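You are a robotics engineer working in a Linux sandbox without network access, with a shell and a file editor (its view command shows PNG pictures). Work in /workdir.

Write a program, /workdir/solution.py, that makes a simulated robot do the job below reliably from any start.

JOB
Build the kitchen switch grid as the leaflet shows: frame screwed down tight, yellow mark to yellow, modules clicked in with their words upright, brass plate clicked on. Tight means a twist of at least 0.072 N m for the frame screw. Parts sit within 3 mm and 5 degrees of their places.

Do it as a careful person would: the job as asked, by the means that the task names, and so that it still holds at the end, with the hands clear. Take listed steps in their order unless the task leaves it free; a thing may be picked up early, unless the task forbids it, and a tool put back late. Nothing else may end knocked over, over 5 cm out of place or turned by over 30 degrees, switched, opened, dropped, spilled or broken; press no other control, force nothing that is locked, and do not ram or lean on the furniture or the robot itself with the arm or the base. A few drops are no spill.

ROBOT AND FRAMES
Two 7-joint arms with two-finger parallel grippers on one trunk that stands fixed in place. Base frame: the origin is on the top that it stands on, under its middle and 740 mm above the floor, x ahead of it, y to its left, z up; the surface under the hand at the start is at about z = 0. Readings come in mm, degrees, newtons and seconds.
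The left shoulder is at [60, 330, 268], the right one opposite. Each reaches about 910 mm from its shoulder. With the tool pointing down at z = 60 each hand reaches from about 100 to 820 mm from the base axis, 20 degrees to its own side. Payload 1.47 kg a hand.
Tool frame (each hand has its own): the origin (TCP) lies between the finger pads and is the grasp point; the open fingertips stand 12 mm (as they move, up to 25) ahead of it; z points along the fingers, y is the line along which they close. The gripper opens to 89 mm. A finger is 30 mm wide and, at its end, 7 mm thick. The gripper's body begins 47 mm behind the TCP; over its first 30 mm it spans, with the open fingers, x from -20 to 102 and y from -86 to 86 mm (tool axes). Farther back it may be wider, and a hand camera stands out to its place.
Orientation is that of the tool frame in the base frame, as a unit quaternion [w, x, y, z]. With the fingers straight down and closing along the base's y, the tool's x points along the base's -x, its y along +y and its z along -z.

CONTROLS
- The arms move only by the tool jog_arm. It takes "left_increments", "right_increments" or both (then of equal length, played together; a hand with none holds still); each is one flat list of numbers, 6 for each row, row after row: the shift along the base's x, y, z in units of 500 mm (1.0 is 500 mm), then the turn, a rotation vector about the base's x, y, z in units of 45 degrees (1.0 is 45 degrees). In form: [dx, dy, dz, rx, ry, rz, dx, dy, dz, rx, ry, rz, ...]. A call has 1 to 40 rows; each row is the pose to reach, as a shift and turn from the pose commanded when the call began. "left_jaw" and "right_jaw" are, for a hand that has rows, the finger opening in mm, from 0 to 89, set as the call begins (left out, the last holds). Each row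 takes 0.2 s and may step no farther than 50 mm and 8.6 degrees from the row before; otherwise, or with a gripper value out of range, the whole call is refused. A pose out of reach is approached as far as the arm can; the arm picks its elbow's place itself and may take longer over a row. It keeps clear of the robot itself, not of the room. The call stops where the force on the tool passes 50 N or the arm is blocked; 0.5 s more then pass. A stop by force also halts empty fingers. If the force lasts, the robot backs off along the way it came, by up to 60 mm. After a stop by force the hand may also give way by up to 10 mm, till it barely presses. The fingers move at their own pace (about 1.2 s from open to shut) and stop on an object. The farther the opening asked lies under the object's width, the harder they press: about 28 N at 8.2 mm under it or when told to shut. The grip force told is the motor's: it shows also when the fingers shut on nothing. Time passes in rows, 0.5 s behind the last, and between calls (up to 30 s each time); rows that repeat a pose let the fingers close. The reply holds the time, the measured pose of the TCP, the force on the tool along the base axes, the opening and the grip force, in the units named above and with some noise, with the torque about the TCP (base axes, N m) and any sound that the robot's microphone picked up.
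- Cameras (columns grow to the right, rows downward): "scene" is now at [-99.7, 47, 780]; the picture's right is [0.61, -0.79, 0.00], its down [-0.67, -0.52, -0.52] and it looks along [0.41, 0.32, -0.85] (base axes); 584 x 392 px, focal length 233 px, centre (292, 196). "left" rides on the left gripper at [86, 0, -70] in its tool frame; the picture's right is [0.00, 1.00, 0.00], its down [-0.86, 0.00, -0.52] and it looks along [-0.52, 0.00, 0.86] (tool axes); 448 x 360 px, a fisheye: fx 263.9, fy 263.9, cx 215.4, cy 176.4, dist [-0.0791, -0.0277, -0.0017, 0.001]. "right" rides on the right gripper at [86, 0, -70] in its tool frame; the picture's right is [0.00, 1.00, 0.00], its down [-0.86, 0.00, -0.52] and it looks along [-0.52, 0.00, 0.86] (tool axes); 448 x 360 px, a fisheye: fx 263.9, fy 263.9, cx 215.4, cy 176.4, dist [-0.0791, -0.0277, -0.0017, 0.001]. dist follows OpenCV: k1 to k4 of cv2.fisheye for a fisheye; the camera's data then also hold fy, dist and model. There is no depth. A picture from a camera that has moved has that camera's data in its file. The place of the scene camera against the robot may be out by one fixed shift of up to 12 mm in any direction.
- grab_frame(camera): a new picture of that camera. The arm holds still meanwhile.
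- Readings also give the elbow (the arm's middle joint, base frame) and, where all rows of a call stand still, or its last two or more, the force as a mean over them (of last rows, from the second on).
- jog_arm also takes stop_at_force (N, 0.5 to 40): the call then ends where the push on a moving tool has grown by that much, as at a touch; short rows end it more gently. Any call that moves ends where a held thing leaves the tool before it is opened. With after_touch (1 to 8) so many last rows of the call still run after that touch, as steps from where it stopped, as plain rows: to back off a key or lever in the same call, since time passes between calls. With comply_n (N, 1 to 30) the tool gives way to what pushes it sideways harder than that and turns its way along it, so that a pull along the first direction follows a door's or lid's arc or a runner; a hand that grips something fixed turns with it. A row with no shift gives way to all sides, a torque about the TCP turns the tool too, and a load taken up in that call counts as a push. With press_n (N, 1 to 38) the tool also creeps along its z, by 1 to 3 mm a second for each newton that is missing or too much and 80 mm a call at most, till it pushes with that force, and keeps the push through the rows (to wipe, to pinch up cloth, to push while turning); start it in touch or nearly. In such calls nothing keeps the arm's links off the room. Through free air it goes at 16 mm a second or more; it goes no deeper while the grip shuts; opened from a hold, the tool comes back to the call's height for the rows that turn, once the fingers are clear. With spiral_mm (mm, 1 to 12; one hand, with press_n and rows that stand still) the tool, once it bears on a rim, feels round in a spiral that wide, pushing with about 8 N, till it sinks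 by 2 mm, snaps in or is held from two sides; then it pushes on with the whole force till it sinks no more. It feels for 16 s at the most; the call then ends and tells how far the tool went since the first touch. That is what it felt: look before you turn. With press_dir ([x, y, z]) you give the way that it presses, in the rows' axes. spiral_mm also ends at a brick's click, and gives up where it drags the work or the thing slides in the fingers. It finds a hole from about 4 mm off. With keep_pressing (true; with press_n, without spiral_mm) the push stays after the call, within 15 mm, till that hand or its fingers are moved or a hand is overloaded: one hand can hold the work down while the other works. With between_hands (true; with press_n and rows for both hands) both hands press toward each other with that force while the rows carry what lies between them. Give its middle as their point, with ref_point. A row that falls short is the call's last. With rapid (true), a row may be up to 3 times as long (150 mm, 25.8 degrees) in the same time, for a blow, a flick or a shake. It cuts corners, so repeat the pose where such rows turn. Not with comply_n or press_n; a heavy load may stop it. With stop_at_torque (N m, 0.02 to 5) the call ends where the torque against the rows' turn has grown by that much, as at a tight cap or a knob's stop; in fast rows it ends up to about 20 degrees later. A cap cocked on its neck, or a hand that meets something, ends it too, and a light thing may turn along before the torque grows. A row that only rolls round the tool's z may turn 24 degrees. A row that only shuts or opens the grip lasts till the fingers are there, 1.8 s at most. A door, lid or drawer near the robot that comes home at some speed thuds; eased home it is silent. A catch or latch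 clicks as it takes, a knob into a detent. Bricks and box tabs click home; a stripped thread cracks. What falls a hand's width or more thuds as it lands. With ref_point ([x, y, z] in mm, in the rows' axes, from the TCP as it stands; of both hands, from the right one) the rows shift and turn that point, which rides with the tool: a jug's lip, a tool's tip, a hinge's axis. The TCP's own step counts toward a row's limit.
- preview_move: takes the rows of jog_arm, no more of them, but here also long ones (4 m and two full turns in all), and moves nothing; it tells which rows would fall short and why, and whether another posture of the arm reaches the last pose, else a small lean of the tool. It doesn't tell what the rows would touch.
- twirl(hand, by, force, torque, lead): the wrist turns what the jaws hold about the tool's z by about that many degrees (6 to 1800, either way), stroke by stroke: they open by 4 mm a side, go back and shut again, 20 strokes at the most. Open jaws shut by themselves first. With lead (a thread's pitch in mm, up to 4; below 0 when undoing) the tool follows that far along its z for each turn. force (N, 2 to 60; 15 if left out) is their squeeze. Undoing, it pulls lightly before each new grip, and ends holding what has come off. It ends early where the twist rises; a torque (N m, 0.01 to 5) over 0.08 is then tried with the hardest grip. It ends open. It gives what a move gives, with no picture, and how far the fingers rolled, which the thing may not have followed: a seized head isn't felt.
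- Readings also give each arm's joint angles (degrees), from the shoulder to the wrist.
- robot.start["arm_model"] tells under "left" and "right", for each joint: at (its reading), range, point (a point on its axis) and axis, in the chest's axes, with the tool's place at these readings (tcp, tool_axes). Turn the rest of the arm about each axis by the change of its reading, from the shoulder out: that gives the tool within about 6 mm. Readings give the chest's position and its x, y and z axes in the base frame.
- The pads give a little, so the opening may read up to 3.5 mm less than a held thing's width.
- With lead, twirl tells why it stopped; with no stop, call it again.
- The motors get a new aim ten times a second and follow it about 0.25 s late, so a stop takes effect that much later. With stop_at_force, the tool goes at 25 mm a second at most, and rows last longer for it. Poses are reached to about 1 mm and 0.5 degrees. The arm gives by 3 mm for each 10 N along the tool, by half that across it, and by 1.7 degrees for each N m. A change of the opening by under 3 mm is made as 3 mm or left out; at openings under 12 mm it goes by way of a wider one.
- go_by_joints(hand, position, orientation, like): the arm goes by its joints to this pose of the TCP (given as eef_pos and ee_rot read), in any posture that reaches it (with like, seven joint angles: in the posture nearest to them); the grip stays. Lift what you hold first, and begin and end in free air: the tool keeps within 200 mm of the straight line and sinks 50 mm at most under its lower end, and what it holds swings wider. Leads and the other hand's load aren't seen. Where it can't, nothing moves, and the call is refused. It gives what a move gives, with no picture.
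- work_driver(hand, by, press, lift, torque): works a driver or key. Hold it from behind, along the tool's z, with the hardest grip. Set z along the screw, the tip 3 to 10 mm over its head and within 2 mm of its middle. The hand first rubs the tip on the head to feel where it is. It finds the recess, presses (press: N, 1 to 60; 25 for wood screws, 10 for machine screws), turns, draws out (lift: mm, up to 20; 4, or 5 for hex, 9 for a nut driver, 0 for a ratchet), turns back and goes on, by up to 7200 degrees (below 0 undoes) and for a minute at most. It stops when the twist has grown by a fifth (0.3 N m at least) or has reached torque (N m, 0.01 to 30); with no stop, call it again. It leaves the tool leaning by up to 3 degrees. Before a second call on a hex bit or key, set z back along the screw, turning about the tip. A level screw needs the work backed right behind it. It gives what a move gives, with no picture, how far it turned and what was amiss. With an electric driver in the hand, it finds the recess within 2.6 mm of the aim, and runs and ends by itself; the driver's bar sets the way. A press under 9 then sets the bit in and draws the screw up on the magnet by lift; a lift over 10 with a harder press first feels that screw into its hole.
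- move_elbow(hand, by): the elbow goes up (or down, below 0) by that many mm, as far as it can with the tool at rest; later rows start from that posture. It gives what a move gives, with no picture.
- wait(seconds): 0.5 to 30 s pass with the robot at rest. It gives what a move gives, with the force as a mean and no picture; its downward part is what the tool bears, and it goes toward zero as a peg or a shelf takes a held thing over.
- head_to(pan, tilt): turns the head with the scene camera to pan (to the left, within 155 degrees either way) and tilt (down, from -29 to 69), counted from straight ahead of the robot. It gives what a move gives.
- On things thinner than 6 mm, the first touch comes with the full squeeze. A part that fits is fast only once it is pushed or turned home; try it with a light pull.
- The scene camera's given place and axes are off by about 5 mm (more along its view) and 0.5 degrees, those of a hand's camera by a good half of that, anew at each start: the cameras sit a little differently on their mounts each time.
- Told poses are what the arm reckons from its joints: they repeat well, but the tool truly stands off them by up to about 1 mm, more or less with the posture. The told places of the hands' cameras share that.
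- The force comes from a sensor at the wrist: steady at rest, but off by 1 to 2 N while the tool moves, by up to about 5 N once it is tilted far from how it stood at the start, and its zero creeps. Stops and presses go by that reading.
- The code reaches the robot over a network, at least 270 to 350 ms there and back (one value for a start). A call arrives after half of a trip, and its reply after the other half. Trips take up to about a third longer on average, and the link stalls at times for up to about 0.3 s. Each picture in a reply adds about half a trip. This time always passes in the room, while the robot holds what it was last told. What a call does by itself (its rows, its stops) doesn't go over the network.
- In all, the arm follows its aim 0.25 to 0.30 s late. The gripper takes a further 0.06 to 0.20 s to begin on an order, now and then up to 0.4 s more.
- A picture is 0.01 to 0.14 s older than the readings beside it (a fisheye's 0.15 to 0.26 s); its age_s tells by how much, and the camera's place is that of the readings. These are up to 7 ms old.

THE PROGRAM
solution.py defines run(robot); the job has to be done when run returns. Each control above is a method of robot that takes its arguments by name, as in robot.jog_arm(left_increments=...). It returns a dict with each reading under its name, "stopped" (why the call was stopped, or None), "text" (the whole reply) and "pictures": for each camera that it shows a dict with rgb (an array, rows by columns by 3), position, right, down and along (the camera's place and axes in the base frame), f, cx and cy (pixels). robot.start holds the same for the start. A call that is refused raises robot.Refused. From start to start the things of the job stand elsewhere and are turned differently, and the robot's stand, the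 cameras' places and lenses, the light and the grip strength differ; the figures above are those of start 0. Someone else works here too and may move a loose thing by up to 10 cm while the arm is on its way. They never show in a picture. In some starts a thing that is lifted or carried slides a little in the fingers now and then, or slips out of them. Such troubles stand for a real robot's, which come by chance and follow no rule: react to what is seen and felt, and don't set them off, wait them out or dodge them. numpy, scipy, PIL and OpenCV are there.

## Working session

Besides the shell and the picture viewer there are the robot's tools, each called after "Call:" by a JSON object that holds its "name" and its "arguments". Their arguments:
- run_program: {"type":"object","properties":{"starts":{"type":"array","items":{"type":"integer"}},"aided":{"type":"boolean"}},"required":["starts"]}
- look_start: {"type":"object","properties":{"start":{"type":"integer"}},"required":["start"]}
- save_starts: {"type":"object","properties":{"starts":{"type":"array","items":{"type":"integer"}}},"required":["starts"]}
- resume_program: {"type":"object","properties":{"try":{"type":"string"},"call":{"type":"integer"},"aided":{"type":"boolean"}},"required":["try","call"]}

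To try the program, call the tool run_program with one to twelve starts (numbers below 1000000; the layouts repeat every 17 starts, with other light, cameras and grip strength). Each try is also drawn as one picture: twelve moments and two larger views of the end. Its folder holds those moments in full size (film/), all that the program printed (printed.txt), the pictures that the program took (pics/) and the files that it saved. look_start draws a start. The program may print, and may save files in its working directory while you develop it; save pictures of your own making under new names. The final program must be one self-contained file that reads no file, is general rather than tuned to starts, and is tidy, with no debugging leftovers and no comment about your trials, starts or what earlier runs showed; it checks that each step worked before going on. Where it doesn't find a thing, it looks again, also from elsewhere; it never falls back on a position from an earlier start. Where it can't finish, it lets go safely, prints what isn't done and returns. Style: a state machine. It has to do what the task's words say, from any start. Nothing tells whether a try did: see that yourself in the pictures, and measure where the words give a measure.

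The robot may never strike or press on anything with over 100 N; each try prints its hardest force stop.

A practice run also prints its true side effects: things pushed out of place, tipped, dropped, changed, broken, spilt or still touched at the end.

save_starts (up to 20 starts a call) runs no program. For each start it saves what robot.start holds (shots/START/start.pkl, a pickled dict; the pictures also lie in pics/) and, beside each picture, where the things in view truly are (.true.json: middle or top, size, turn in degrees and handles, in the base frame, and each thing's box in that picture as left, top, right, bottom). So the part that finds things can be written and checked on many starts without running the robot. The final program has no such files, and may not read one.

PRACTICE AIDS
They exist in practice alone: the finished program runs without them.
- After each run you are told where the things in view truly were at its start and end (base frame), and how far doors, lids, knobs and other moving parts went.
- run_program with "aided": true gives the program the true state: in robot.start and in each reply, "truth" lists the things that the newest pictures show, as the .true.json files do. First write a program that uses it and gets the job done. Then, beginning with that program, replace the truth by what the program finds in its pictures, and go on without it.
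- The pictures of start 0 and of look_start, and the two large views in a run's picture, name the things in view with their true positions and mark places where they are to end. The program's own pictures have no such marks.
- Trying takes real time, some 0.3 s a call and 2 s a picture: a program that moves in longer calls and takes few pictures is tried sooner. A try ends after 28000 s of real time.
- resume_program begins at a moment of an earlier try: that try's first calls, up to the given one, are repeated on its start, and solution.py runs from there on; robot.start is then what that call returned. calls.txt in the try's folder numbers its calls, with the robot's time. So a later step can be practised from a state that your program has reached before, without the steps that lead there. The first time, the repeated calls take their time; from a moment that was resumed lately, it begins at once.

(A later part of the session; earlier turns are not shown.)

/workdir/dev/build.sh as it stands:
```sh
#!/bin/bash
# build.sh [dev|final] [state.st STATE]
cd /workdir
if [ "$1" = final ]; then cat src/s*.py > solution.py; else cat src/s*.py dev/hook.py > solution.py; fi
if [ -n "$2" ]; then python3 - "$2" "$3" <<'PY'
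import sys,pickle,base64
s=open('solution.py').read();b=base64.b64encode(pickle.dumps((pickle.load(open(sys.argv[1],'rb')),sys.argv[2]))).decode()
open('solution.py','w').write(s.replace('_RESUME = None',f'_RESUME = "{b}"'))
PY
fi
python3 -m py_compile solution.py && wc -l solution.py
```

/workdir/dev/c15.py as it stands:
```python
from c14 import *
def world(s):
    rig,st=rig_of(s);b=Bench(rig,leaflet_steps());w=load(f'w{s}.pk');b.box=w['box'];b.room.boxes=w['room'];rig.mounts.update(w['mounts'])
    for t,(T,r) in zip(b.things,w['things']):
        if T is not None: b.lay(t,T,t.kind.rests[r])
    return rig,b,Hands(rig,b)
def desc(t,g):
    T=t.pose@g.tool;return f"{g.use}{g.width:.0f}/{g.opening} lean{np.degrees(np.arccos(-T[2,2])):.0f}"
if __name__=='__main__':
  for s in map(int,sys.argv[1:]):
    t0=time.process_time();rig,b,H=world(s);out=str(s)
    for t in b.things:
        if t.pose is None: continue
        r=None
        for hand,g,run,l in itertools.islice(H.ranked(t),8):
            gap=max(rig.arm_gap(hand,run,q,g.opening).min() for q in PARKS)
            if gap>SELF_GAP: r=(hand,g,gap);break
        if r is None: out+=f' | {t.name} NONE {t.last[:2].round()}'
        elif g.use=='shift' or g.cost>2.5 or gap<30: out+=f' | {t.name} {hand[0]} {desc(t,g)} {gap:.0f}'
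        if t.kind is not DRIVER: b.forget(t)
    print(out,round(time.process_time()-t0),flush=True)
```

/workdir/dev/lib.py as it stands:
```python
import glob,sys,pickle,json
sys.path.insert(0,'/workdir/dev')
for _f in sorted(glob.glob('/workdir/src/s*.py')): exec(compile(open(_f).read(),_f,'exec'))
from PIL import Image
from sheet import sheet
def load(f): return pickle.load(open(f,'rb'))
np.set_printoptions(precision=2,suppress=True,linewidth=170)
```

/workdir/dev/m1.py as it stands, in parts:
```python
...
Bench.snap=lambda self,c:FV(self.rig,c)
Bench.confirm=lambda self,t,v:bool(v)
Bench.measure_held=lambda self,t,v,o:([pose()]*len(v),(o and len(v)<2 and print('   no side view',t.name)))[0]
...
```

```bash
cd /workdir/dev && sed -i 's/Bench.confirm=lambda self,t,v:/Bench.confirm=lambda self,t,v,strict=True:/' m1.py && timeout 550 python3 m2.py 0 5 2>&1 | tail -20
```

```text
The switch grid is built.
0 cpu 12 [291. 300.] lp:1/141/0 lf:3/868/24 rp:1/238/0 rf:1/280/27 sp:1/100/0 sf:1/475/152 sf:1/114/112 sf:1/339/16 sp:1/100/0 | 51
The switch grid is built.
5 cpu 15 [340.  50.] lp:1/160/0 lf:3/447/40 rs:1/134/0 rp:1/137/0 rf:1/124/26 sp:1/242/0 sf:1/222/144 sf:1/114/112 sf:1/150/26 sp:1/242/0 | 66
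```

Call:
{"name": "run_program", "arguments": {"starts": [110,111,112,113,114,115,116,117,118,119]}}

```text
start 110: the program ran to its end; ended at 246 s after 92 calls; force stops 0; side effects: gs frame is still touched; picture: runs/046_start110/film.png
truly, at the start (base frame, mm): grid frame middle [768.0, 67.0, 28.0], turned -159.0 degrees; frame screw middle [305.0, -46.0, 3.0], turned 89.0 degrees; frame screw middle [322.0, 63.0, 3.0], turned -89.0 degrees; oven switch middle [282.0, 177.0, 13.0], turned 171.0 degrees; hob switch middle [389.0, -184.0, 13.0], turned -93.0 degrees; fridge switch middle [406.0, 136.0, 13.0], turned 97.0 degrees; neon indicator middle [231.0, -147.0, 13.0], turned -141.0 degrees; fuse module middle [603.0, 87.0, 12.0], turned -15.0 degrees; fuse module middle [506.0, 130.0, 12.0], turned -163.0 degrees; brass cover plate middle [820.0, -203.0, 27.0], turned 179.0 degrees; leaflet middle [458.0, -350.0, 133.0], turned -176.0 degrees; screw block middle [335.0, -115.0, 10.0], turned 180.0 degrees; cross screwdriver middle [127.0, 1.0, 15.0], turned -108.0 degrees
truly, at the end (base frame, mm): grid frame middle [541.0, -38.0, 134.0], turned 180.0 degrees; frame screw middle [305.0, -46.0, 3.0], turned 89.0 degrees; frame screw middle [322.0, 63.0, 3.0], turned -89.0 degrees; oven switch middle [282.0, 177.0, 13.0], turned 171.0 degrees; hob switch middle [389.0, -184.0, 13.0], turned -93.0 degrees; fridge switch middle [406.0, 136.0, 13.0], turned 97.0 degrees; neon indicator middle [231.0, -147.0, 13.0], turned -141.0 degrees; fuse module middle [603.0, 87.0, 12.0], turned -15.0 degrees; fuse module middle [506.0, 130.0, 12.0], turned -163.0 degrees; brass cover plate middle [820.0, -203.0, 27.0], turned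 179.0 degrees; screw block middle [335.0, -115.0, 10.0], turned 180.0 degrees; batten rest middle [768.0, 67.0, 11.0], turned -159.0 degrees; leaflet middle [458.0, -350.0, 133.0], turned -176.0 degrees; batten rest middle [820.0, -203.0, 11.0], turned 179.0 degrees; cross screwdriver middle [127.0, 1.0, 15.0], turned -108.0 degrees
FIT: the frame does not go into its place
SHIFT: out of reach of the right arm
SHIFT: out of reach of the right arm
SHIFT: out of reach of the right arm
SHIFT: out of reach of the right arm
SHIFT: out of reach of the right arm
SHIFT: out of reach of the right arm
SHIFT: out of reach of the right arm
SHIFT: out of reach of the right arm
SHIFT: out of reach of the right arm
SHIFT: out of reach of the right arm
SHIFT: out of reach of the right arm
SHIFT: out of reach of the right arm
SHIFT: out of reach of the right arm
SHIFT: out of reach of the right arm
SHIFT: out of reach of the right arm
GIVE_UP: out of reach of the right arm
Not done: frame not fitted, left screw not fitted, right screw not fitted, oven switch not fitted, hob switch not fitted, fridge switch not fitted, neon not fitted, middle fuse not fitted, right fuse not fitted, brass plate not fitted, left screw not tight, right screw not tight

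start 111: the program ran to its end; ended at 1742 s after 694 calls; force stops 1, the hardest at 50 N; side effects: none; picture: runs/046_start111/film.png
truly, at the start (base frame, mm): grid frame middle [273.0, 315.0, 28.0], turned -72.0 degrees; frame screw middle [67.0, -46.0, 3.0], turned 122.0 degrees; frame screw middle [358.0, -257.0, 3.0], turned -179.0 degrees; oven switch middle [193.0, -315.0, 13.0], turned 101.0 degrees; hob switch middle [146.0, 17.0, 13.0], turned 177.0 degrees; fridge switch middle [68.0, -208.0, 13.0], turned -66.0 degrees; neon indicator middle [233.0, -206.0, 13.0], turned -165.0 degrees; fuse module middle [208.0, 141.0, 12.0], turned -72.0 degrees; fuse module middle [308.0, -194.0, 12.0], turned -109.0 degrees; brass cover plate middle [542.0, 247.0, 27.0], turned -90.0 degrees; cross screwdriver middle [354.0, -363.0, 15.0], turned -6.0 degrees; screw block middle [415.0, -165.0, 10.0], turned -90.0 degrees; leaflet middle [581.0, -66.0, 133.0], turned -87.0 degrees; batten rest middle [542.0, 247.0, 11.0], turned -90.0 degrees; batten rest middle [273.0, 315.0, 11.0], turned -72.0 degrees
truly, at the end (base frame, mm): grid frame middle [341.0, 50.0, 56.0], turned -90.0 degrees; oven switch middle [372.0, 81.0, 59.0], turned -90.0 degrees; hob switch middle [372.0, 51.0, 60.0], turned -90.0 degrees; fridge switch middle [372.0, 19.0, 59.0], turned -90.0 degrees; neon indicator middle [310.0, 81.0, 60.0], turned -90.0 degrees; fuse module middle [310.0, 50.0, 58.0], turned -90.0 degrees; fuse module middle [310.0, 19.0, 58.0], turned -90.0 degrees; brass cover plate middle [341.0, 50.0, 67.0], turned -90.0 degrees; cross screwdriver middle [355.0, -361.0, 15.0], turned -5.0 degrees; batten rest middle [273.0, 315.0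, 11.0], turned -72.0 degrees; batten rest middle [542.0, 247.0, 11.0], turned -90.0 degrees; screw block middle [415.0, -165.0, 10.0], turned -90.0 degrees; masking tape middle [690.0, 630.0, 13.0], turned -90.0 degrees
PICK: no hand gets at the right screw
RAKE: no hand can push the right screw
PICK: no hand gets at the oven switch
PICK: the fingers close to 0.0 mm on the fridge switch
PICK: the fridge switch is not where it was
The switch grid is built.

start 112: the program ran to its end; ended at 1416 s after 504 calls; force stops 0; side effects: none; picture: runs/046_start112/film.png
truly, at the start (base frame, mm): grid frame middle [164.0, 72.0, 28.0], turned -103.0 degrees; frame screw middle [333.0, -461.0, 3.0], turned 114.0 degrees; frame screw middle [135.0, -175.0, 3.0], turned -14.0 degrees; oven switch middle [478.0, -404.0, 13.0], turned 161.0 degrees; hob switch middle [350.0, -318.0, 13.0], turned 104.0 degrees; fridge switch middle [227.0, -334.0, 13.0], turned -85.0 degrees; neon indicator middle [295.0, -406.0, 13.0], turned -105.0 degrees; fuse module middle [185.0, -110.0, 12.0], turned 38.0 degrees; fuse module middle [185.0, -258.0, 12.0], turned 123.0 degrees; brass cover plate middle [515.0, 85.0, 27.0], turned -101.0 degrees; cross screwdriver middle [276.0, -584.0, 15.0], turned -5.0 degrees; screw block middle [415.0, -365.0, 10.0], turned -90.0 degrees; batten rest middle [515.0, 85.0, 11.0], turned -101.0 degrees; leaflet middle [638.0, -235.0, 133.0], turned -96.0 degrees
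truly, at the end (base frame, mm): grid frame middle [340.0, -150.0, 56.0], turned -90.0 degrees; oven switch middle [371.0, -119.0, 59.0], turned -89.0 degrees; hob switch middle [372.0, -150.0, 59.0], turned -90.0 degrees; fridge switch middle [372.0, -181.0, 59.0], turned -90.0 degrees; neon indicator middle [310.0, -119.0, 59.0], turned -90.0 degrees; fuse module middle [309.0, -150.0, 58.0], turned -89.0 degrees; fuse module middle [310.0, -181.0, 58.0], turned -89.0 degrees; brass cover plate middle [340.0, -150.0, 67.0], turned -90.0 degrees; cross screwdriver middle [277.0, -583.0, 15.0], turned -5.0 degrees; screw block middle [415.0, -365.0, 10.0], turned -90.0 degrees; leaflet middle [638.0, -235.0, 133.0], turned -96.0 degrees; masking tape middle [690.0, 430.0, 13.0], turned -90.0 degrees
PICK: the neon is not where it was
The switch grid is built.

start 113: the program ran to its end; ended at 1446 s after 532 calls; force stops 0; side effects: none; picture: runs/046_start113/film.png
truly, at the start (base frame, mm): grid frame middle [296.0, 322.0, 28.0], turned -121.0 degrees; frame screw middle [496.0, 11.0, 3.0], turned -67.0 degrees; frame screw middle [312.0, -180.0, 3.0], turned -112.0 degrees; oven switch middle [495.0, -152.0, 13.0], turned -174.0 degrees; hob switch middle [146.0, -69.0, 13.0], turned 67.0 degrees; fridge switch middle [116.0, -199.0, 13.0], turned -166.0 degrees; neon indicator middle [258.0, -111.0, 13.0], turned -10.0 degrees; fuse module middle [475.0, -58.0, 12.0], turned 116.0 degrees; fuse module middle [241.0, -228.0, 12.0], turned -131.0 degrees; brass cover plate middle [555.0, 276.0, 27.0], turned -100.0 degrees; screw block middle [415.0, -165.0, 10.0], turned -90.0 degrees; cross screwdriver middle [372.0, -377.0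, 15.0], turned -23.0 degrees; leaflet middle [660.0, -59.0, 133.0], turned -91.0 degrees; batten rest middle [296.0, 322.0, 11.0], turned -121.0 degrees; batten rest middle [555.0, 276.0, 11.0], turned -100.0 degrees
truly, at the end (base frame, mm): grid frame middle [340.0, 50.0, 56.0], turned -90.0 degrees; oven switch middle [372.0, 81.0, 59.0], turned -90.0 degrees; hob switch middle [372.0, 50.0, 60.0], turned -90.0 degrees; fridge switch middle [372.0, 19.0, 59.0], turned -89.0 degrees; neon indicator middle [309.0, 81.0, 59.0], turned -90.0 degrees; fuse module middle [310.0, 50.0, 58.0], turned -89.0 degrees; fuse module middle [310.0, 19.0, 58.0], turned -90.0 degrees; brass cover plate middle [340.0, 50.0, 67.0], turned -90.0 degrees; cross screwdriver middle [370.0, -374.0, 15.0], turned -24.0 degrees; batten rest middle [296.0, 322.0, 11.0], turned -121.0 degrees; batten rest middle [555.0, 275.0, 11.0], turned -100.0 degrees; screw block middle [415.0, -165.0, 10.0], turned -90.0 degrees; masking tape middle [690.0, 630.0, 13.0], turned -90.0 degrees
PICK: the fingers close to 0.0 mm on the right fuse
PICK: the right fuse is not where it was
The switch grid is built.

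start 114: the program ran to its end; ended at 1384 s after 509 calls; force stops 0; side effects: none; picture: runs/046_start114/film.png
truly, at the start (base frame, mm): grid frame middle [252.0, 213.0, 28.0], turned -110.0 degrees; frame screw middle [512.0, -79.0, 3.0], turned -42.0 degrees; frame screw middle [513.0, -141.0, 3.0], turned -2.0 degrees; oven switch middle [397.0, -199.0, 13.0], turned -54.0 degrees; hob switch middle [215.0, -17.0, 13.0], turned 54.0 degrees; fridge switch middle [141.0, -67.0, 13.0], turned 71.0 degrees; neon indicator middle [231.0, -211.0, 13.0], turned 65.0 degrees; fuse module middle [196.0, -435.0, 12.0], turned -12.0 degrees; fuse module middle [486.0, 3.0, 12.0], turned -4.0 degrees; brass cover plate middle [491.0, 187.0, 27.0], turned -75.0 degrees; batten rest middle [491.0, 187.0, 11.0], turned -75.0 degrees; screw block middle [415.0, -265.0, 10.0], turned -90.0 degrees; batten rest middle [252.0, 213.0, 11.0], turned -110.0 degrees; leaflet middle [642.0, -143.0, 133.0], turned -91.0 degrees; cross screwdriver middle [364.0, -433.0, 15.0], turned -16.0 degrees
truly, at the end (base frame, mm): grid frame middle [341.0, -51.0, 56.0], turned -90.0 degrees; oven switch middle [372.0, -20.0, 59.0], turned -90.0 degrees; hob switch middle [372.0, -50.0, 59.0], turned -90.0 degrees; fridge switch middle [372.0, -81.0, 59.0], turned -90.0 degrees; neon indicator middle [310.0, -20.0, 59.0], turned -90.0 degrees; fuse module middle [310.0, -82.0, 58.0], turned -90.0 degrees; fuse module middle [310.0, -51.0, 58.0], turned -90.0 degrees; brass cover plate middle [341.0, -51.0, 67.0], turned -90.0 degrees; cross screwdriver middle [365.0, -433.0, 15.0], turned -17.0 degrees; screw block middle [415.0, -265.0, 10.0], turned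 -90.0 degrees; batten rest middle [252.0, 213.0, 11.0], turned -110.0 degrees; masking tape middle [690.0, 530.0, 13.0], turned -90.0 degrees; batten rest middle [491.0, 187.0, 11.0], turned -75.0 degrees
The switch grid is built.

start 115: the program ran to its end; ended at 1507 s after 551 calls; force stops 0; side effects: none; picture: runs/046_start115/film.png
truly, at the start (base frame, mm): grid frame middle [255.0, 188.0, 28.0], turned -58.0 degrees; frame screw middle [180.0, -137.0, 3.0], turned -117.0 degrees; frame screw middle [464.0, -221.0, 3.0], turned 7.0 degrees; oven switch middle [502.0, -292.0, 13.0], turned -147.0 degrees; hob switch middle [481.0, -132.0, 13.0], turned -132.0 degrees; fridge switch middle [248.0, -303.0, 13.0], turned 124.0 degrees; neon indicator middle [321.0, -318.0, 13.0], turned -8.0 degrees; fuse module middle [308.0, -195.0, 12.0], turned 107.0 degrees; fuse module middle [68.0, -175.0, 12.0], turned -79.0 degrees; brass cover plate middle [536.0, 106.0, 27.0], turned -91.0 degrees; batten rest middle [536.0, 106.0, 11.0], turned -91.0 degrees; screw block middle [415.0, -265.0, 10.0], turned -90.0 degrees; leaflet middle [660.0, -199.0, 133.0], turned -92.0 degrees; batten rest middle [255.0, 188.0, 11.0], turned -58.0 degrees; cross screwdriver middle [313.0, -475.0, 15.0], turned 7.0 degrees
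truly, at the end (base frame, mm): grid frame middle [340.0, -50.0, 56.0], turned -90.0 degrees; oven switch middle [371.0, -18.0, 59.0], turned -90.0 degrees; hob switch middle [371.0, -49.0, 59.0], turned -90.0 degrees; fridge switch middle [371.0, -81.0, 59.0], turned -90.0 degrees; neon indicator middle [309.0, -19.0, 59.0], turned -90.0 degrees; fuse module middle [309.0, -50.0, 58.0], turned -90.0 degrees; fuse module middle [309.0, -81.0, 58.0], turned -90.0 degrees; brass cover plate middle [340.0, -50.0, 67.0], turned -90.0 degrees; cross screwdriver middle [312.0, -472.0, 15.0], turned 7.0 degrees; screw block middle [415.0, -265.0, 10.0], turned -90.0 degrees; masking tape middle [690.0, 530.0, 13.0], turned -90.0 degrees; batten rest middle [255.0, 188.0, 11.0], turned -58.0 degrees
PICK: no hand gets at the right screw
RAKE: no hand can push the right screw
The switch grid is built.

start 116: the program ran to its end; ended at 1306 s after 478 calls; force stops 0; side effects: none; picture: runs/046_start116/film.png
truly, at the start (base frame, mm): grid frame middle [250.0, 354.0, 28.0], turned -98.0 degrees; frame screw middle [503.0, 152.0, 3.0], turned 54.0 degrees; frame screw middle [219.0, -90.0, 3.0], turned -25.0 degrees; oven switch middle [132.0, -189.0, 13.0], turned -151.0 degrees; hob switch middle [306.0, -152.0, 13.0], turned -20.0 degrees; fridge switch middle [161.0, 68.0, 13.0], turned -25.0 degrees; neon indicator middle [263.0, -24.0, 13.0], turned 94.0 degrees; fuse module middle [179.0, 176.0, 12.0], turned 40.0 degrees; fuse module middle [178.0, -19.0, 12.0], turned -80.0 degrees; brass cover plate middle [460.0, 401.0, 27.0], turned -101.0 degrees; leaflet middle [650.0, 77.0, 133.0], turned -86.0 degrees; screw block middle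 [415.0, -65.0, 10.0], turned -90.0 degrees; batten rest middle [460.0, 401.0, 11.0], turned -101.0 degrees; batten rest middle [250.0, 354.0, 11.0], turned -98.0 degrees; cross screwdriver middle [391.0, -297.0, 15.0], turned -9.0 degrees
truly, at the end (base frame, mm): grid frame middle [340.0, 150.0, 56.0], turned -90.0 degrees; oven switch middle [371.0, 181.0, 59.0], turned -90.0 degrees; hob switch middle [372.0, 150.0, 59.0], turned -90.0 degrees; fridge switch middle [372.0, 119.0, 59.0], turned -90.0 degrees; neon indicator middle [310.0, 181.0, 60.0], turned -90.0 degrees; fuse module middle [310.0, 150.0, 58.0], turned -90.0 degrees; fuse module middle [310.0, 119.0, 58.0], turned -90.0 degrees; brass cover plate middle [340.0, 150.0, 67.0], turned -90.0 degrees; batten rest middle [461.0, 401.0, 11.0], turned -101.0 degrees; batten rest middle [250.0, 354.0, 11.0], turned -98.0 degrees; cross screwdriver middle [389.0, -297.0, 15.0], turned -9.0 degrees
PICK: the hob switch is not where it was
The switch grid is built.

start 117: the program ran to its end; ended at 1397 s after 527 calls; force stops 0; side effects: none; picture: runs/046_start117/film.png
truly, at the start (base frame, mm): grid frame middle [221.0, 478.0, 28.0], turned -70.0 degrees; frame screw middle [331.0, -29.0, 3.0], turned -77.0 degrees; frame screw middle [255.0, -124.0, 4.0], turned 164.0 degrees; oven switch middle [499.0, 118.0, 13.0], turned 82.0 degrees; hob switch middle [180.0, 92.0, 13.0], turned -23.0 degrees; fridge switch middle [121.0, -1.0, 13.0], turned 112.0 degrees; neon indicator middle [483.0, -71.0, 13.0], turned 51.0 degrees; fuse module middle [262.0, 57.0, 12.0], turned 101.0 degrees; fuse module middle [431.0, 109.0, 13.0], turned 81.0 degrees; brass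 cover plate middle [473.0, 491.0, 27.0], turned -73.0 degrees; screw block middle [415.0, 35.0, 10.0], turned -90.0 degrees; leaflet middle [643.0, 137.0, 133.0], turned -91.0 degrees; cross screwdriver middle [347.0, -169.0, 15.0], turned -1.0 degrees; batten rest middle [473.0, 491.0, 11.0], turned -73.0 degrees; batten rest middle [221.0, 478.0, 11.0], turned -70.0 degrees
truly, at the end (base frame, mm): grid frame middle [341.0, 249.0, 56.0], turned -90.0 degrees; oven switch middle [372.0, 280.0, 59.0], turned -90.0 degrees; hob switch middle [372.0, 249.0, 59.0], turned -90.0 degrees; fridge switch middle [372.0, 218.0, 59.0], turned -90.0 degrees; neon indicator middle [310.0, 280.0, 60.0], turned -90.0 degrees; fuse module middle [310.0, 218.0, 58.0], turned -90.0 degrees; fuse module middle [310.0, 249.0, 58.0], turned -90.0 degrees; brass cover plate middle [341.0, 249.0, 67.0], turned -90.0 degrees; leaflet middle [643.0, 137.0, 133.0], turned -91.0 degrees; batten rest middle [473.0, 491.0, 11.0], turned -73.0 degrees; screw block middle [415.0, 35.0, 10.0], turned -90.0 degrees; batten rest middle [221.0, 478.0, 11.0], turned -70.0 degrees; cross screwdriver middle [347.0, -167.0, 15.0], turned -1.0 degrees
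PICK: the fingers close to 0.0 mm on the left screw
PICK: the left screw is not where it was
The switch grid is built.

start 118: the program ran to its end; ended at 871 s after 268 calls; force stops 0; side effects: gs driver is still touched; picture: runs/046_start118/film.png
truly, at the start (base frame, mm): grid frame middle [190.0, 140.0, 28.0], turned -59.0 degrees; frame screw middle [217.0, -159.0, 3.0], turned -145.0 degrees; frame screw middle [464.0, -392.0, 3.0], turned 2.0 degrees; oven switch middle [498.0, -164.0, 13.0], turned 4.0 degrees; hob switch middle [347.0, -209.0, 13.0], turned 5.0 degrees; fridge switch middle [146.0, -137.0, 13.0], turned -40.0 degrees; neon indicator middle [271.0, -369.0, 13.0], turned -97.0 degrees; fuse module middle [201.0, -325.0, 12.0], turned 75.0 degrees; fuse module middle [342.0, -288.0, 12.0], turned 47.0 degrees; brass cover plate middle [503.0, 188.0, 27.0], turned -99.0 degrees; cross screwdriver middle [237.0, -454.0, 15.0], turned 1.0 degrees; leaflet middle [647.0, -172.0, 133.0], turned -89.0 degrees; screw block middle [415.0, -265.0, 10.0], turned -90.0 degrees; batten rest middle [503.0, 188.0, 11.0], turned -99.0 degrees; batten rest middle [190.0, 140.0, 11.0], turned -59.0 degrees
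truly, at the end (base frame, mm): grid frame middle [341.0, -49.0, 56.0], turned -90.0 degrees; frame screw middle [340.0, 6.0, 54.0], turned 149.0 degrees; oven switch middle [498.0, -164.0, 13.0], turned 4.0 degrees; hob switch middle [347.0, -209.0, 13.0], turned 5.0 degrees; fridge switch middle [146.0, -137.0, 13.0], turned -40.0 degrees; neon indicator middle [271.0, -369.0, 13.0], turned -97.0 degrees; fuse module middle [201.0, -325.0, 12.0], turned 75.0 degrees; fuse module middle [342.0, -288.0, 12.0], turned 47.0 degrees; brass cover plate middle [503.0, 188.0, 27.0], turned -99.0 degrees; cross screwdriver middle [367.0, -509.0, 215.0], turned -42.0 degrees; screw block middle [415.0, -265.0, 10.0], turned -90.0 degrees; masking tape middle [690.0, 530.0, 13.0], turned -90.0 degrees; batten rest middle [503.0, 188.0, 11.0], turned -99.0 degrees
PICK: the fingers land on something at the left screw
PICK: the right hand was stopped: stopped in row 6 (right hand): the held thing left the tool; the commanded pose is now the measured one
FIT: the left arm was stopped on its way: stopped (left hand): the held thing left the tool; the commanded pose is now the measured one
HAND_OVER: the hands cannot pass the screwdriver
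SHIFT: the hands cannot pass the screwdriver
SHIFT: the hands cannot pass the screwdriver
SHIFT: the hands cannot pass the screwdriver
SHIFT: the hands cannot pass the screwdriver
SHIFT: the hands cannot pass the screwdriver
SHIFT: the hands cannot pass the screwdriver
SHIFT: the hands cannot pass the screwdriver
SHIFT: the hands cannot pass the screwdriver
SHIFT: the hands cannot pass the screwdriver
SHIFT: the hands cannot pass the screwdriver
SHIFT: the hands cannot pass the screwdriver
SHIFT: the hands cannot pass the screwdriver
SHIFT: the hands cannot pass the screwdriver
GIVE_UP: the hands cannot pass the screwdriver
Not done: oven switch not fitted, hob switch not fitted, fridge switch not fitted, neon not fitted, middle fuse not fitted, right fuse not fitted, brass plate not fitted, screwdriver not put back

start 119: the program ran to its end; ended at 1313 s after 465 calls; force stops 0; side effects: none; picture: runs/046_start119/film.png
truly, at the start (base frame, mm): grid frame middle [177.0, 540.0, 28.0], turned -102.0 degrees; frame screw middle [140.0, -25.0, 3.0], turned -170.0 degrees; frame screw middle [233.0, -42.0, 4.0], turned -75.0 degrees; oven switch middle [17.0, 103.0, 13.0], turned 91.0 degrees; hob switch middle [424.0, 45.0, 13.0], turned 67.0 degrees; fridge switch middle [245.0, 136.0, 13.0], turned -172.0 degrees; neon indicator middle [257.0, 56.0, 13.0], turned 88.0 degrees; fuse module middle [171.0, 68.0, 12.0], turned -62.0 degrees; fuse module middle [103.0, 175.0, 12.0], turned 57.0 degrees; brass cover plate middle [426.0, 553.0, 27.0], turned -61.0 degrees; screw block middle [365.0, 85.0, 10.0], turned -90.0 degrees; batten rest middle [426.0, 553.0, 11.0], turned -61.0 degrees; leaflet middle [573.0, 217.0, 133.0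], turned -89.0 degrees; cross screwdriver middle [302.0, -129.0, 15.0], turned -23.0 degrees; batten rest middle [177.0, 540.0, 11.0], turned -102.0 degrees
truly, at the end (base frame, mm): grid frame middle [291.0, 300.0, 56.0], turned -90.0 degrees; oven switch middle [322.0, 331.0, 59.0], turned -90.0 degrees; hob switch middle [322.0, 300.0, 59.0], turned -90.0 degrees; fridge switch middle [322.0, 269.0, 59.0], turned -90.0 degrees; neon indicator middle [260.0, 331.0, 60.0], turned -90.0 degrees; fuse module middle [260.0, 269.0, 58.0], turned -90.0 degrees; fuse module middle [260.0, 300.0, 58.0], turned -90.0 degrees; brass cover plate middle [291.0, 300.0, 67.0], turned -90.0 degrees; batten rest middle [426.0, 553.0, 11.0], turned -61.0 degrees; batten rest middle [177.0, 540.0, 11.0], turned -102.0 degrees; leaflet middle [573.0, 217.0, 133.0], turned -89.0 degrees
The switch grid is built.
```

View /workdir/runs/046_start110/film.png

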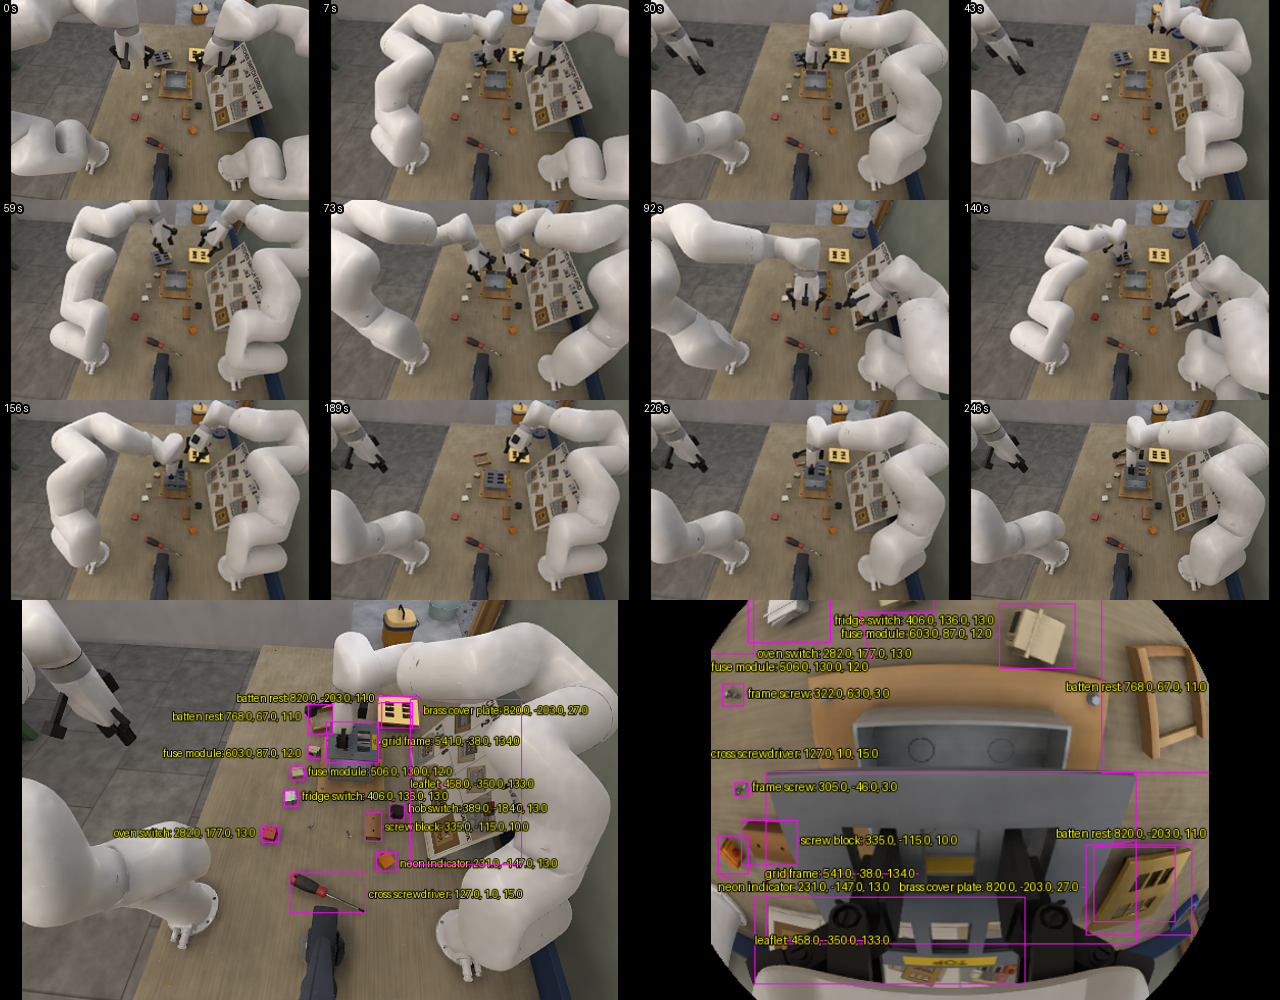

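```bash
cd /workdir/runs/046_start110 && ls . pics | head -80; tail -50 calls.txt | cut -c1-260
```

```text
.:
calls.txt
film
film.png
pics
printed.txt
solution.py

pics:
000_left.json
000_left.png
000_right.json
000_right.png
000_scene.json
000_scene.png
001_scene.json
001_scene.png
004_left.json
004_left.png
006_left.json
006_left.png
009_left.json
009_left.png
011_left.json
011_left.png
015_right.json
015_right.png
018_right.json
018_right.png
021_right.json
021_right.png
023_right.json
023_right.png
026_right.json
026_right.png
028_left.json
028_left.png
031_left.json
031_left.png
033_left.json
033_left.png
036_right.json
036_right.png
039_right.json
039_right.png
043_left.json
043_left.png
045_left.json
045_left.png
048_left.json
048_left.png
052_left.json
052_left.png
055_right.json
055_right.png
060_left.json
060_left.png
069_left.json
069_left.png
072_right.json
072_right.png
087_right.json
087_right.png
090_right.json
090_right.png
094_right.json
094_right.png
43 130.2 s go_by_joints
44 132.6 s jog_arm
45 132.9 s preview_move
46 133.4 s grab_frame
47 135.4 s jog_arm
48 139.9 s jog_arm
49 142.0 s jog_arm
50 144.2 s jog_arm
51 146.4 s go_by_joints
52 147.7 s jog_arm
53 148.1 s grab_frame
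54 149.8 s jog_arm
55 154.8 s go_by_joints
56 155.2 s grab_frame
57 156.0 s preview_move
58 157.4 s jog_arm
59 160.3 s jog_arm
60 177.4 s jog_arm
61 179.2 s jog_arm
62 180.9 s jog_arm
63 182.2 s jog_arm
64 183.6 s wait
65 185.7 s jog_arm
66 189.0 s go_by_joints
67 194.3 s go_by_joints
68 194.6 s grab_frame
69 201.7 s go_by_joints
70 202.1 s grab_frame
71 207.4 s go_by_joints
72 209.6 s jog_arm
73 209.9 s preview_move
74 210.4 s grab_frame
75 213.4 s jog_arm
76 218.0 s jog_arm
77 220.1 s jog_arm
78 222.2 s jog_arm
79 223.9 s wait
80 225.7 s wait
81 227.4 s wait
82 229.0 s wait
83 230.7 s wait
84 232.3 s wait
85 234.0 s wait
86 235.7 s wait
87 237.3 s wait
88 239.0 s wait
89 240.6 s wait
90 242.2 s wait
91 243.9 s wait
92 245.6 s wait
```

```bash
cd /workdir/runs/046_start110 && python3 -c "
from PIL import Image
fs=['060_left','069_left','072_right','087_right','090_right','094_right']
im=Image.new('RGB',(448*3*3//2,360*2*3//2))
for i,f in enumerate(fs): im.paste(Image.open(f'pics/{f}.png').resize((672,540),Image.LANCZOS),(672*(i%3),540*(i//3)))
im.save('/workdir/dev/a.png')"; cat printed.txt | head -5; ls film
```

```text
FIT: the frame does not go into its place
SHIFT: out of reach of the right arm
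SHIFT: out of reach of the right arm
SHIFT: out of reach of the right arm
SHIFT: out of reach of the right arm
00_0s.png
01_7s.png
02_30s.png
03_43s.png
04_59s.png
05_73s.png
06_92s.png
07_140s.png
08_156s.png
09_189s.png
10_226s.png
11_246s.png
```

View /workdir/dev/a.png

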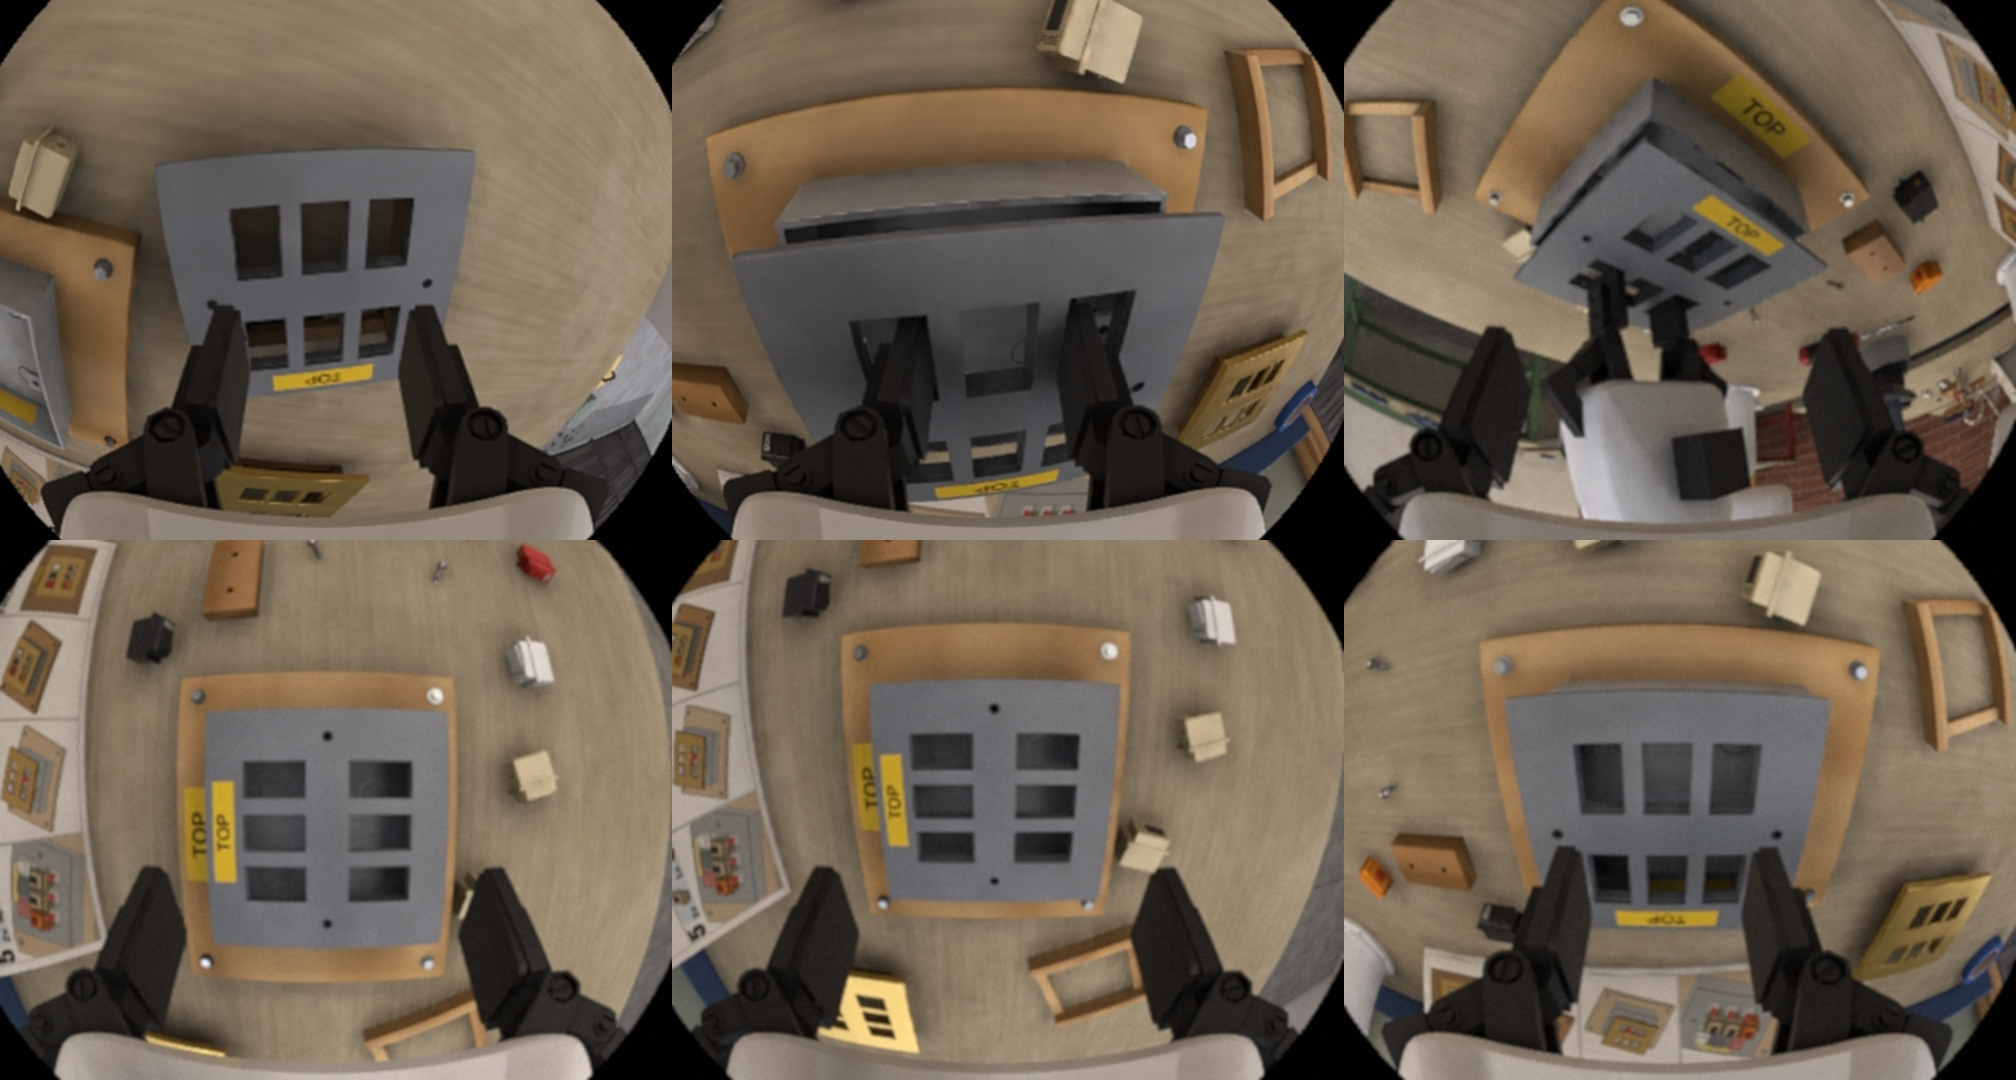

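View /workdir/runs/046_start118/film.png

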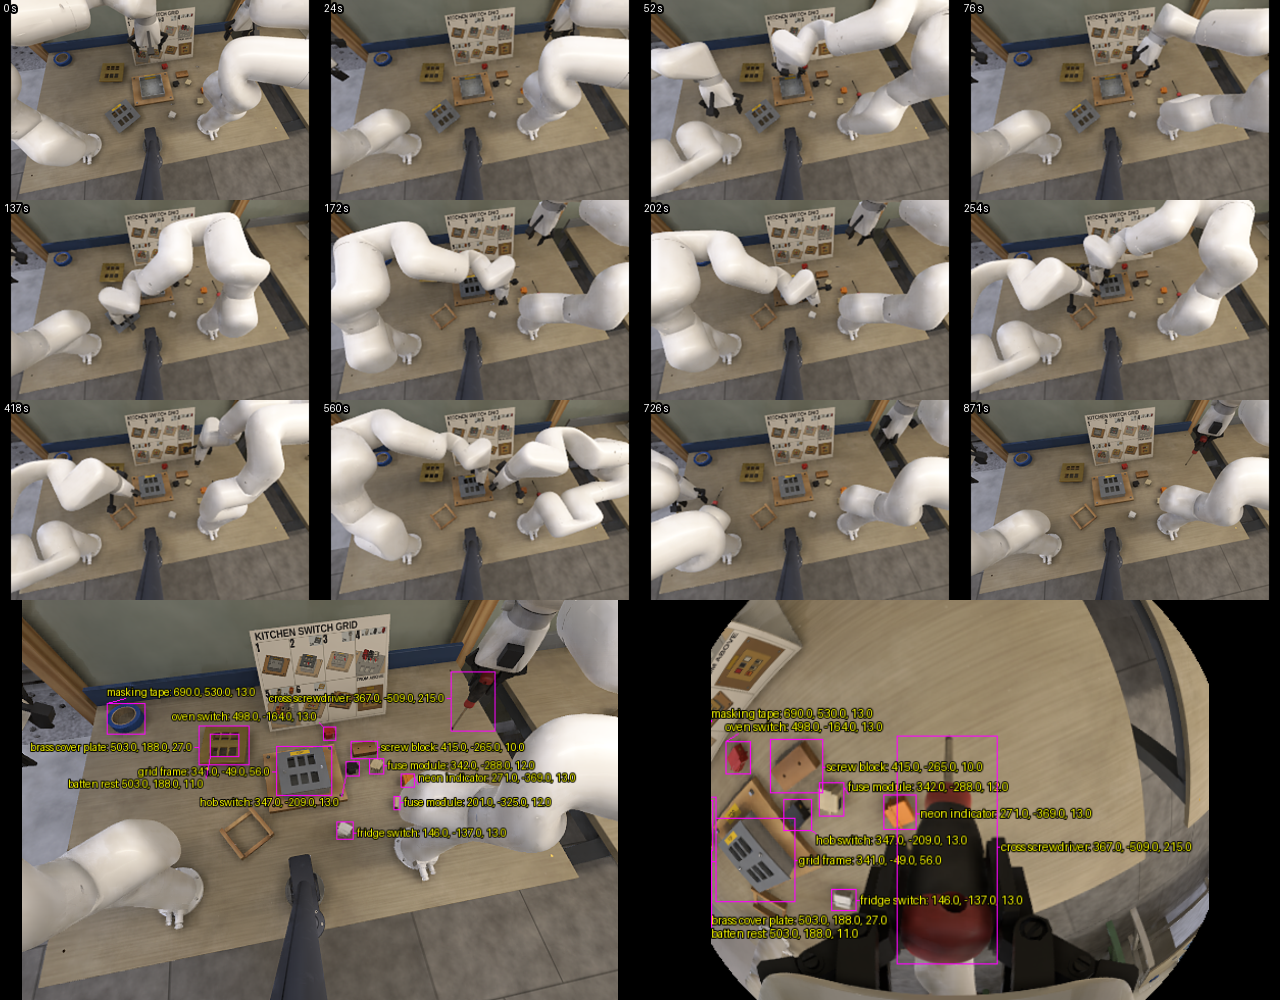

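```bash
cd /workdir && dev/build.sh dev && sed -n 30,200p dev/m1.py && cat dev/m2.py && cat dev/c15.py dev/lib.py && cat dev/lg.sh dev/ov.sh; grep -n -i "stop\|force" runs/046_start111/calls.txt | head
```

```text
2299 solution.py
G=Bench.__init__.__globals__
G['word_below']=lambda *a:1;G['fit']=lambda sh,v,T,*a:T;G['likeness']=lambda *a:[1]
_c=Hands.close_on
def c(self,t,h,g,**k): self.rig.robot.want=g.width;return _c(self,t,h,g)
_rd=Fitter.run_down
def rd(self,s):
    j=self.rig.jaws;self.rig.jaws=lambda h,o:j(h,o or 8.8);_rd(self,s);self.rig.jaws=j
Fitter.run_down=rd
_mt=Hands.meeting
def mt(self,*a):
    r=_mt(self,*a);self.rig.robot.meet=r and self.rig.arms[a[1]].tcp(r[1][0])[:3,3].round();return r
Hands.meeting=mt
_ho=Hands.hand_over
def ho(self,t): _ho(self,t);M.append(tuple(self.rig.robot.meet.astype(int).tolist()))
Hands.hand_over=ho;M=[]
Hands.close_on=c
Hands.feel_head=lambda *a:pose()
def nofind(self,t,d): raise Trouble('find')
Bench.find=nofind
for s in map(int,sys.argv[1:]):  #
    t0=time.process_time();m=Mock(s);j=Job(m);b=j.bench;w=load(f'w{s}.pk');b.box=w['box'];b.room.boxes=w['room'];j.surveyed=True
    for t,(T,r) in zip(b.things,w['things']):
        if T is not None: b.lay(t,T,t.kind.rests[r])
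    if s in(): t=b.things[2];b.lay(t,flat(*min(tt(s,'frame screw'),key=lambda u:-np.linalg.norm(u['centre'][:2]-b.things[1].last[:2]))['centre'][:2],30)@SCREW.rests[0].pose,SCREW.rests[0])
    print('layout',s);j.run(State.NEXT);print('  calls',m.n,'go',m.go,'cpu',round(time.process_time()-t0),b.box[:2,3].round(),sorted(set(M)),flush=True);M.clear()
# exposure of the carried screws in the mock
import sys
src=open('m1.py').read()
pre,post=src.split("for s in map(int,sys.argv[1:]):  #")
exec(pre)
E=[];_f=Rig.follow
def f(self,hand,route,splits=3):
    t=J[0].thing
    if t is not None and t.hand==hand and t.kind in(SCREW,DRIVER) and len(route):
        q=np.concatenate([np.linspace(a,b,30) for a,b in zip([self.joints(hand)]+list(route),route)])
        tcp=(self.arms[hand].links(q)[:,7]@self.arms[hand].tool)[:,:3,3];d=np.linalg.norm(np.diff(tcp,axis=0),axis=1)
        o=np.clip((110-np.abs(apply(inverse(J[0].bench.box),tcp)[:,:2]).max(-1))/65,0,1)
        E.append((t.name[0]+t.grip.use[0],len(route),round(d.sum()),round((d*o[1:]).sum())))
    return _f(self,hand,route,splits)
Rig.follow=f;J=[0]
for s in map(int,sys.argv[1:]):
    t0=time.process_time();m=Mock(s);j=J[0]=Job(m);b=j.bench;w=load(f'w{s}.pk');b.box=w['box'];b.room.boxes=w['room'];j.surveyed=True
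    for t,(T,r) in zip(b.things,w['things']):
        if T is not None: b.lay(t,T,t.kind.rests[r])
    for t in b.things[4:]: t.done=True
    Bench.assembly=lambda s:(0,0)
    j.run(State.NEXT);print(s,'cpu',round(time.process_time()-t0),b.box[:2,3].round(),' '.join(f'{n}:{l}/{d}/{e}' for n,l,d,e in E),'|',sum(e[3] for e in E if e[0][0]!='s'),flush=True);E.clear()
from c14 import *
def world(s):
    rig,st=rig_of(s);b=Bench(rig,leaflet_steps());w=load(f'w{s}.pk');b.box=w['box'];b.room.boxes=w['room'];rig.mounts.update(w['mounts'])
    for t,(T,r) in zip(b.things,w['things']):
        if T is not None: b.lay(t,T,t.kind.rests[r])
    return rig,b,Hands(rig,b)
def desc(t,g):
    T=t.pose@g.tool;return f"{g.use}{g.width:.0f}/{g.opening} lean{np.degrees(np.arccos(-T[2,2])):.0f}"
if __name__=='__main__':
  for s in map(int,sys.argv[1:]):
    t0=time.process_time();rig,b,H=world(s);out=str(s)
    for t in b.things:
        if t.pose is None: continue
        r=None
        for hand,g,run,l in itertools.islice(H.ranked(t),8):
            gap=max(rig.arm_gap(hand,run,q,g.opening).min() for q in PARKS)
            if gap>SELF_GAP: r=(hand,g,gap);break
        if r is None: out+=f' | {t.name} NONE {t.last[:2].round()}'
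        elif g.use=='shift' or g.cost>2.5 or gap<30: out+=f' | {t.name} {hand[0]} {desc(t,g)} {gap:.0f}'
        if t.kind is not DRIVER: b.forget(t)
    print(out,round(time.process_time()-t0),flush=True)
import glob,sys,pickle,json
sys.path.insert(0,'/workdir/dev')
for _f in sorted(glob.glob('/workdir/src/s*.py')): exec(compile(open(_f).read(),_f,'exec'))
from PIL import Image
from sheet import sheet
def load(f): return pickle.load(open(f,'rb'))
np.set_printoptions(precision=2,suppress=True,linewidth=170)
#!/bin/bash
# lg.sh run from to
sed -e 's/joints allow a turn.*//' -e "s/'//g" -e 's/stopped (\(left\|right\) hand): /ST:/' -e 's/; the commanded pose is now the measured one//' -e 's/\.0\([],]\)/\1/g' -e 's/, /,/g' /workdir/runs/$1/log.txt | awk -v a=$2 -v b=$3 '{ if ($1 ~ /^[0-9]+$/) n=$1; if (n>=a && n<=b) print }' | sed -e "s/stops so far.*//" | grep -v "^ *[0-9]* t[0-9]* go_by.* w [0-9.]* *$" | cut -c1-${4:-230}
#!/bin/bash
# overview of states
grep "^==\|^!!\|^##" /workdir/runs/$1/log.txt | grep -v "== recover" | sed -e 's/ cpu.*//' -e 's/== //' -e 's/ call / /' -e 's/!! TROUBLE [A-Za-z]* /!/' -e 's/\.[0-9]\([],]\)/\1/g' | awk -v a=${2:-0} -v b=${3:-99999} '{ if ($1 !~ /^[!#]/) n=$2; if (n>=a && n<=b) printf "%s; ", substr($0,1,48) }'; echo
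```

Call:
{"name": "run_program", "arguments": {"starts": [110]}}

```text
start 110: the program ran to its end; ended at 1421 s after 521 calls; force stops 1, the hardest at 50 N; side effects: none; picture: runs/047_start110/film.png
truly, at the start (base frame, mm): grid frame middle [768.0, 67.0, 28.0], turned -159.0 degrees; frame screw middle [305.0, -46.0, 3.0], turned 89.0 degrees; frame screw middle [322.0, 63.0, 3.0], turned -89.0 degrees; oven switch middle [282.0, 177.0, 13.0], turned 171.0 degrees; hob switch middle [389.0, -184.0, 13.0], turned -93.0 degrees; fridge switch middle [406.0, 136.0, 13.0], turned 97.0 degrees; neon indicator middle [231.0, -147.0, 13.0], turned -141.0 degrees; fuse module middle [603.0, 87.0, 12.0], turned -15.0 degrees; fuse module middle [506.0, 130.0, 12.0], turned -163.0 degrees; brass cover plate middle [820.0, -203.0, 27.0], turned 179.0 degrees; leaflet middle [458.0, -350.0, 133.0], turned -176.0 degrees; screw block middle [335.0, -115.0, 10.0], turned 180.0 degrees; cross screwdriver middle [127.0, 1.0, 15.0], turned -108.0 degrees
truly, at the end (base frame, mm): grid frame middle [551.0, -40.0, 56.0], turned 180.0 degrees; oven switch middle [582.0, -71.0, 60.0], turned 180.0 degrees; hob switch middle [551.0, -71.0, 59.0], turned 180.0 degrees; fridge switch middle [520.0, -71.0, 59.0], turned 180.0 degrees; neon indicator middle [582.0, -9.0, 60.0], turned -180.0 degrees; fuse module middle [551.0, -9.0, 58.0], turned -180.0 degrees; fuse module middle [520.0, -9.0, 58.0], turned 180.0 degrees; brass cover plate middle [551.0, -40.0, 67.0], turned 0.0 degrees; leaflet middle [458.0, -350.0, 133.0], turned -176.0 degrees; screw block middle [335.0, -115.0, 10.0], turned 180.0 degrees
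HAND_OVER: the left arm was stopped on its way: stopped (left hand): the held thing left the tool; the commanded pose is now the measured one
The switch grid is built.
sim 1420.9 calls 520
```

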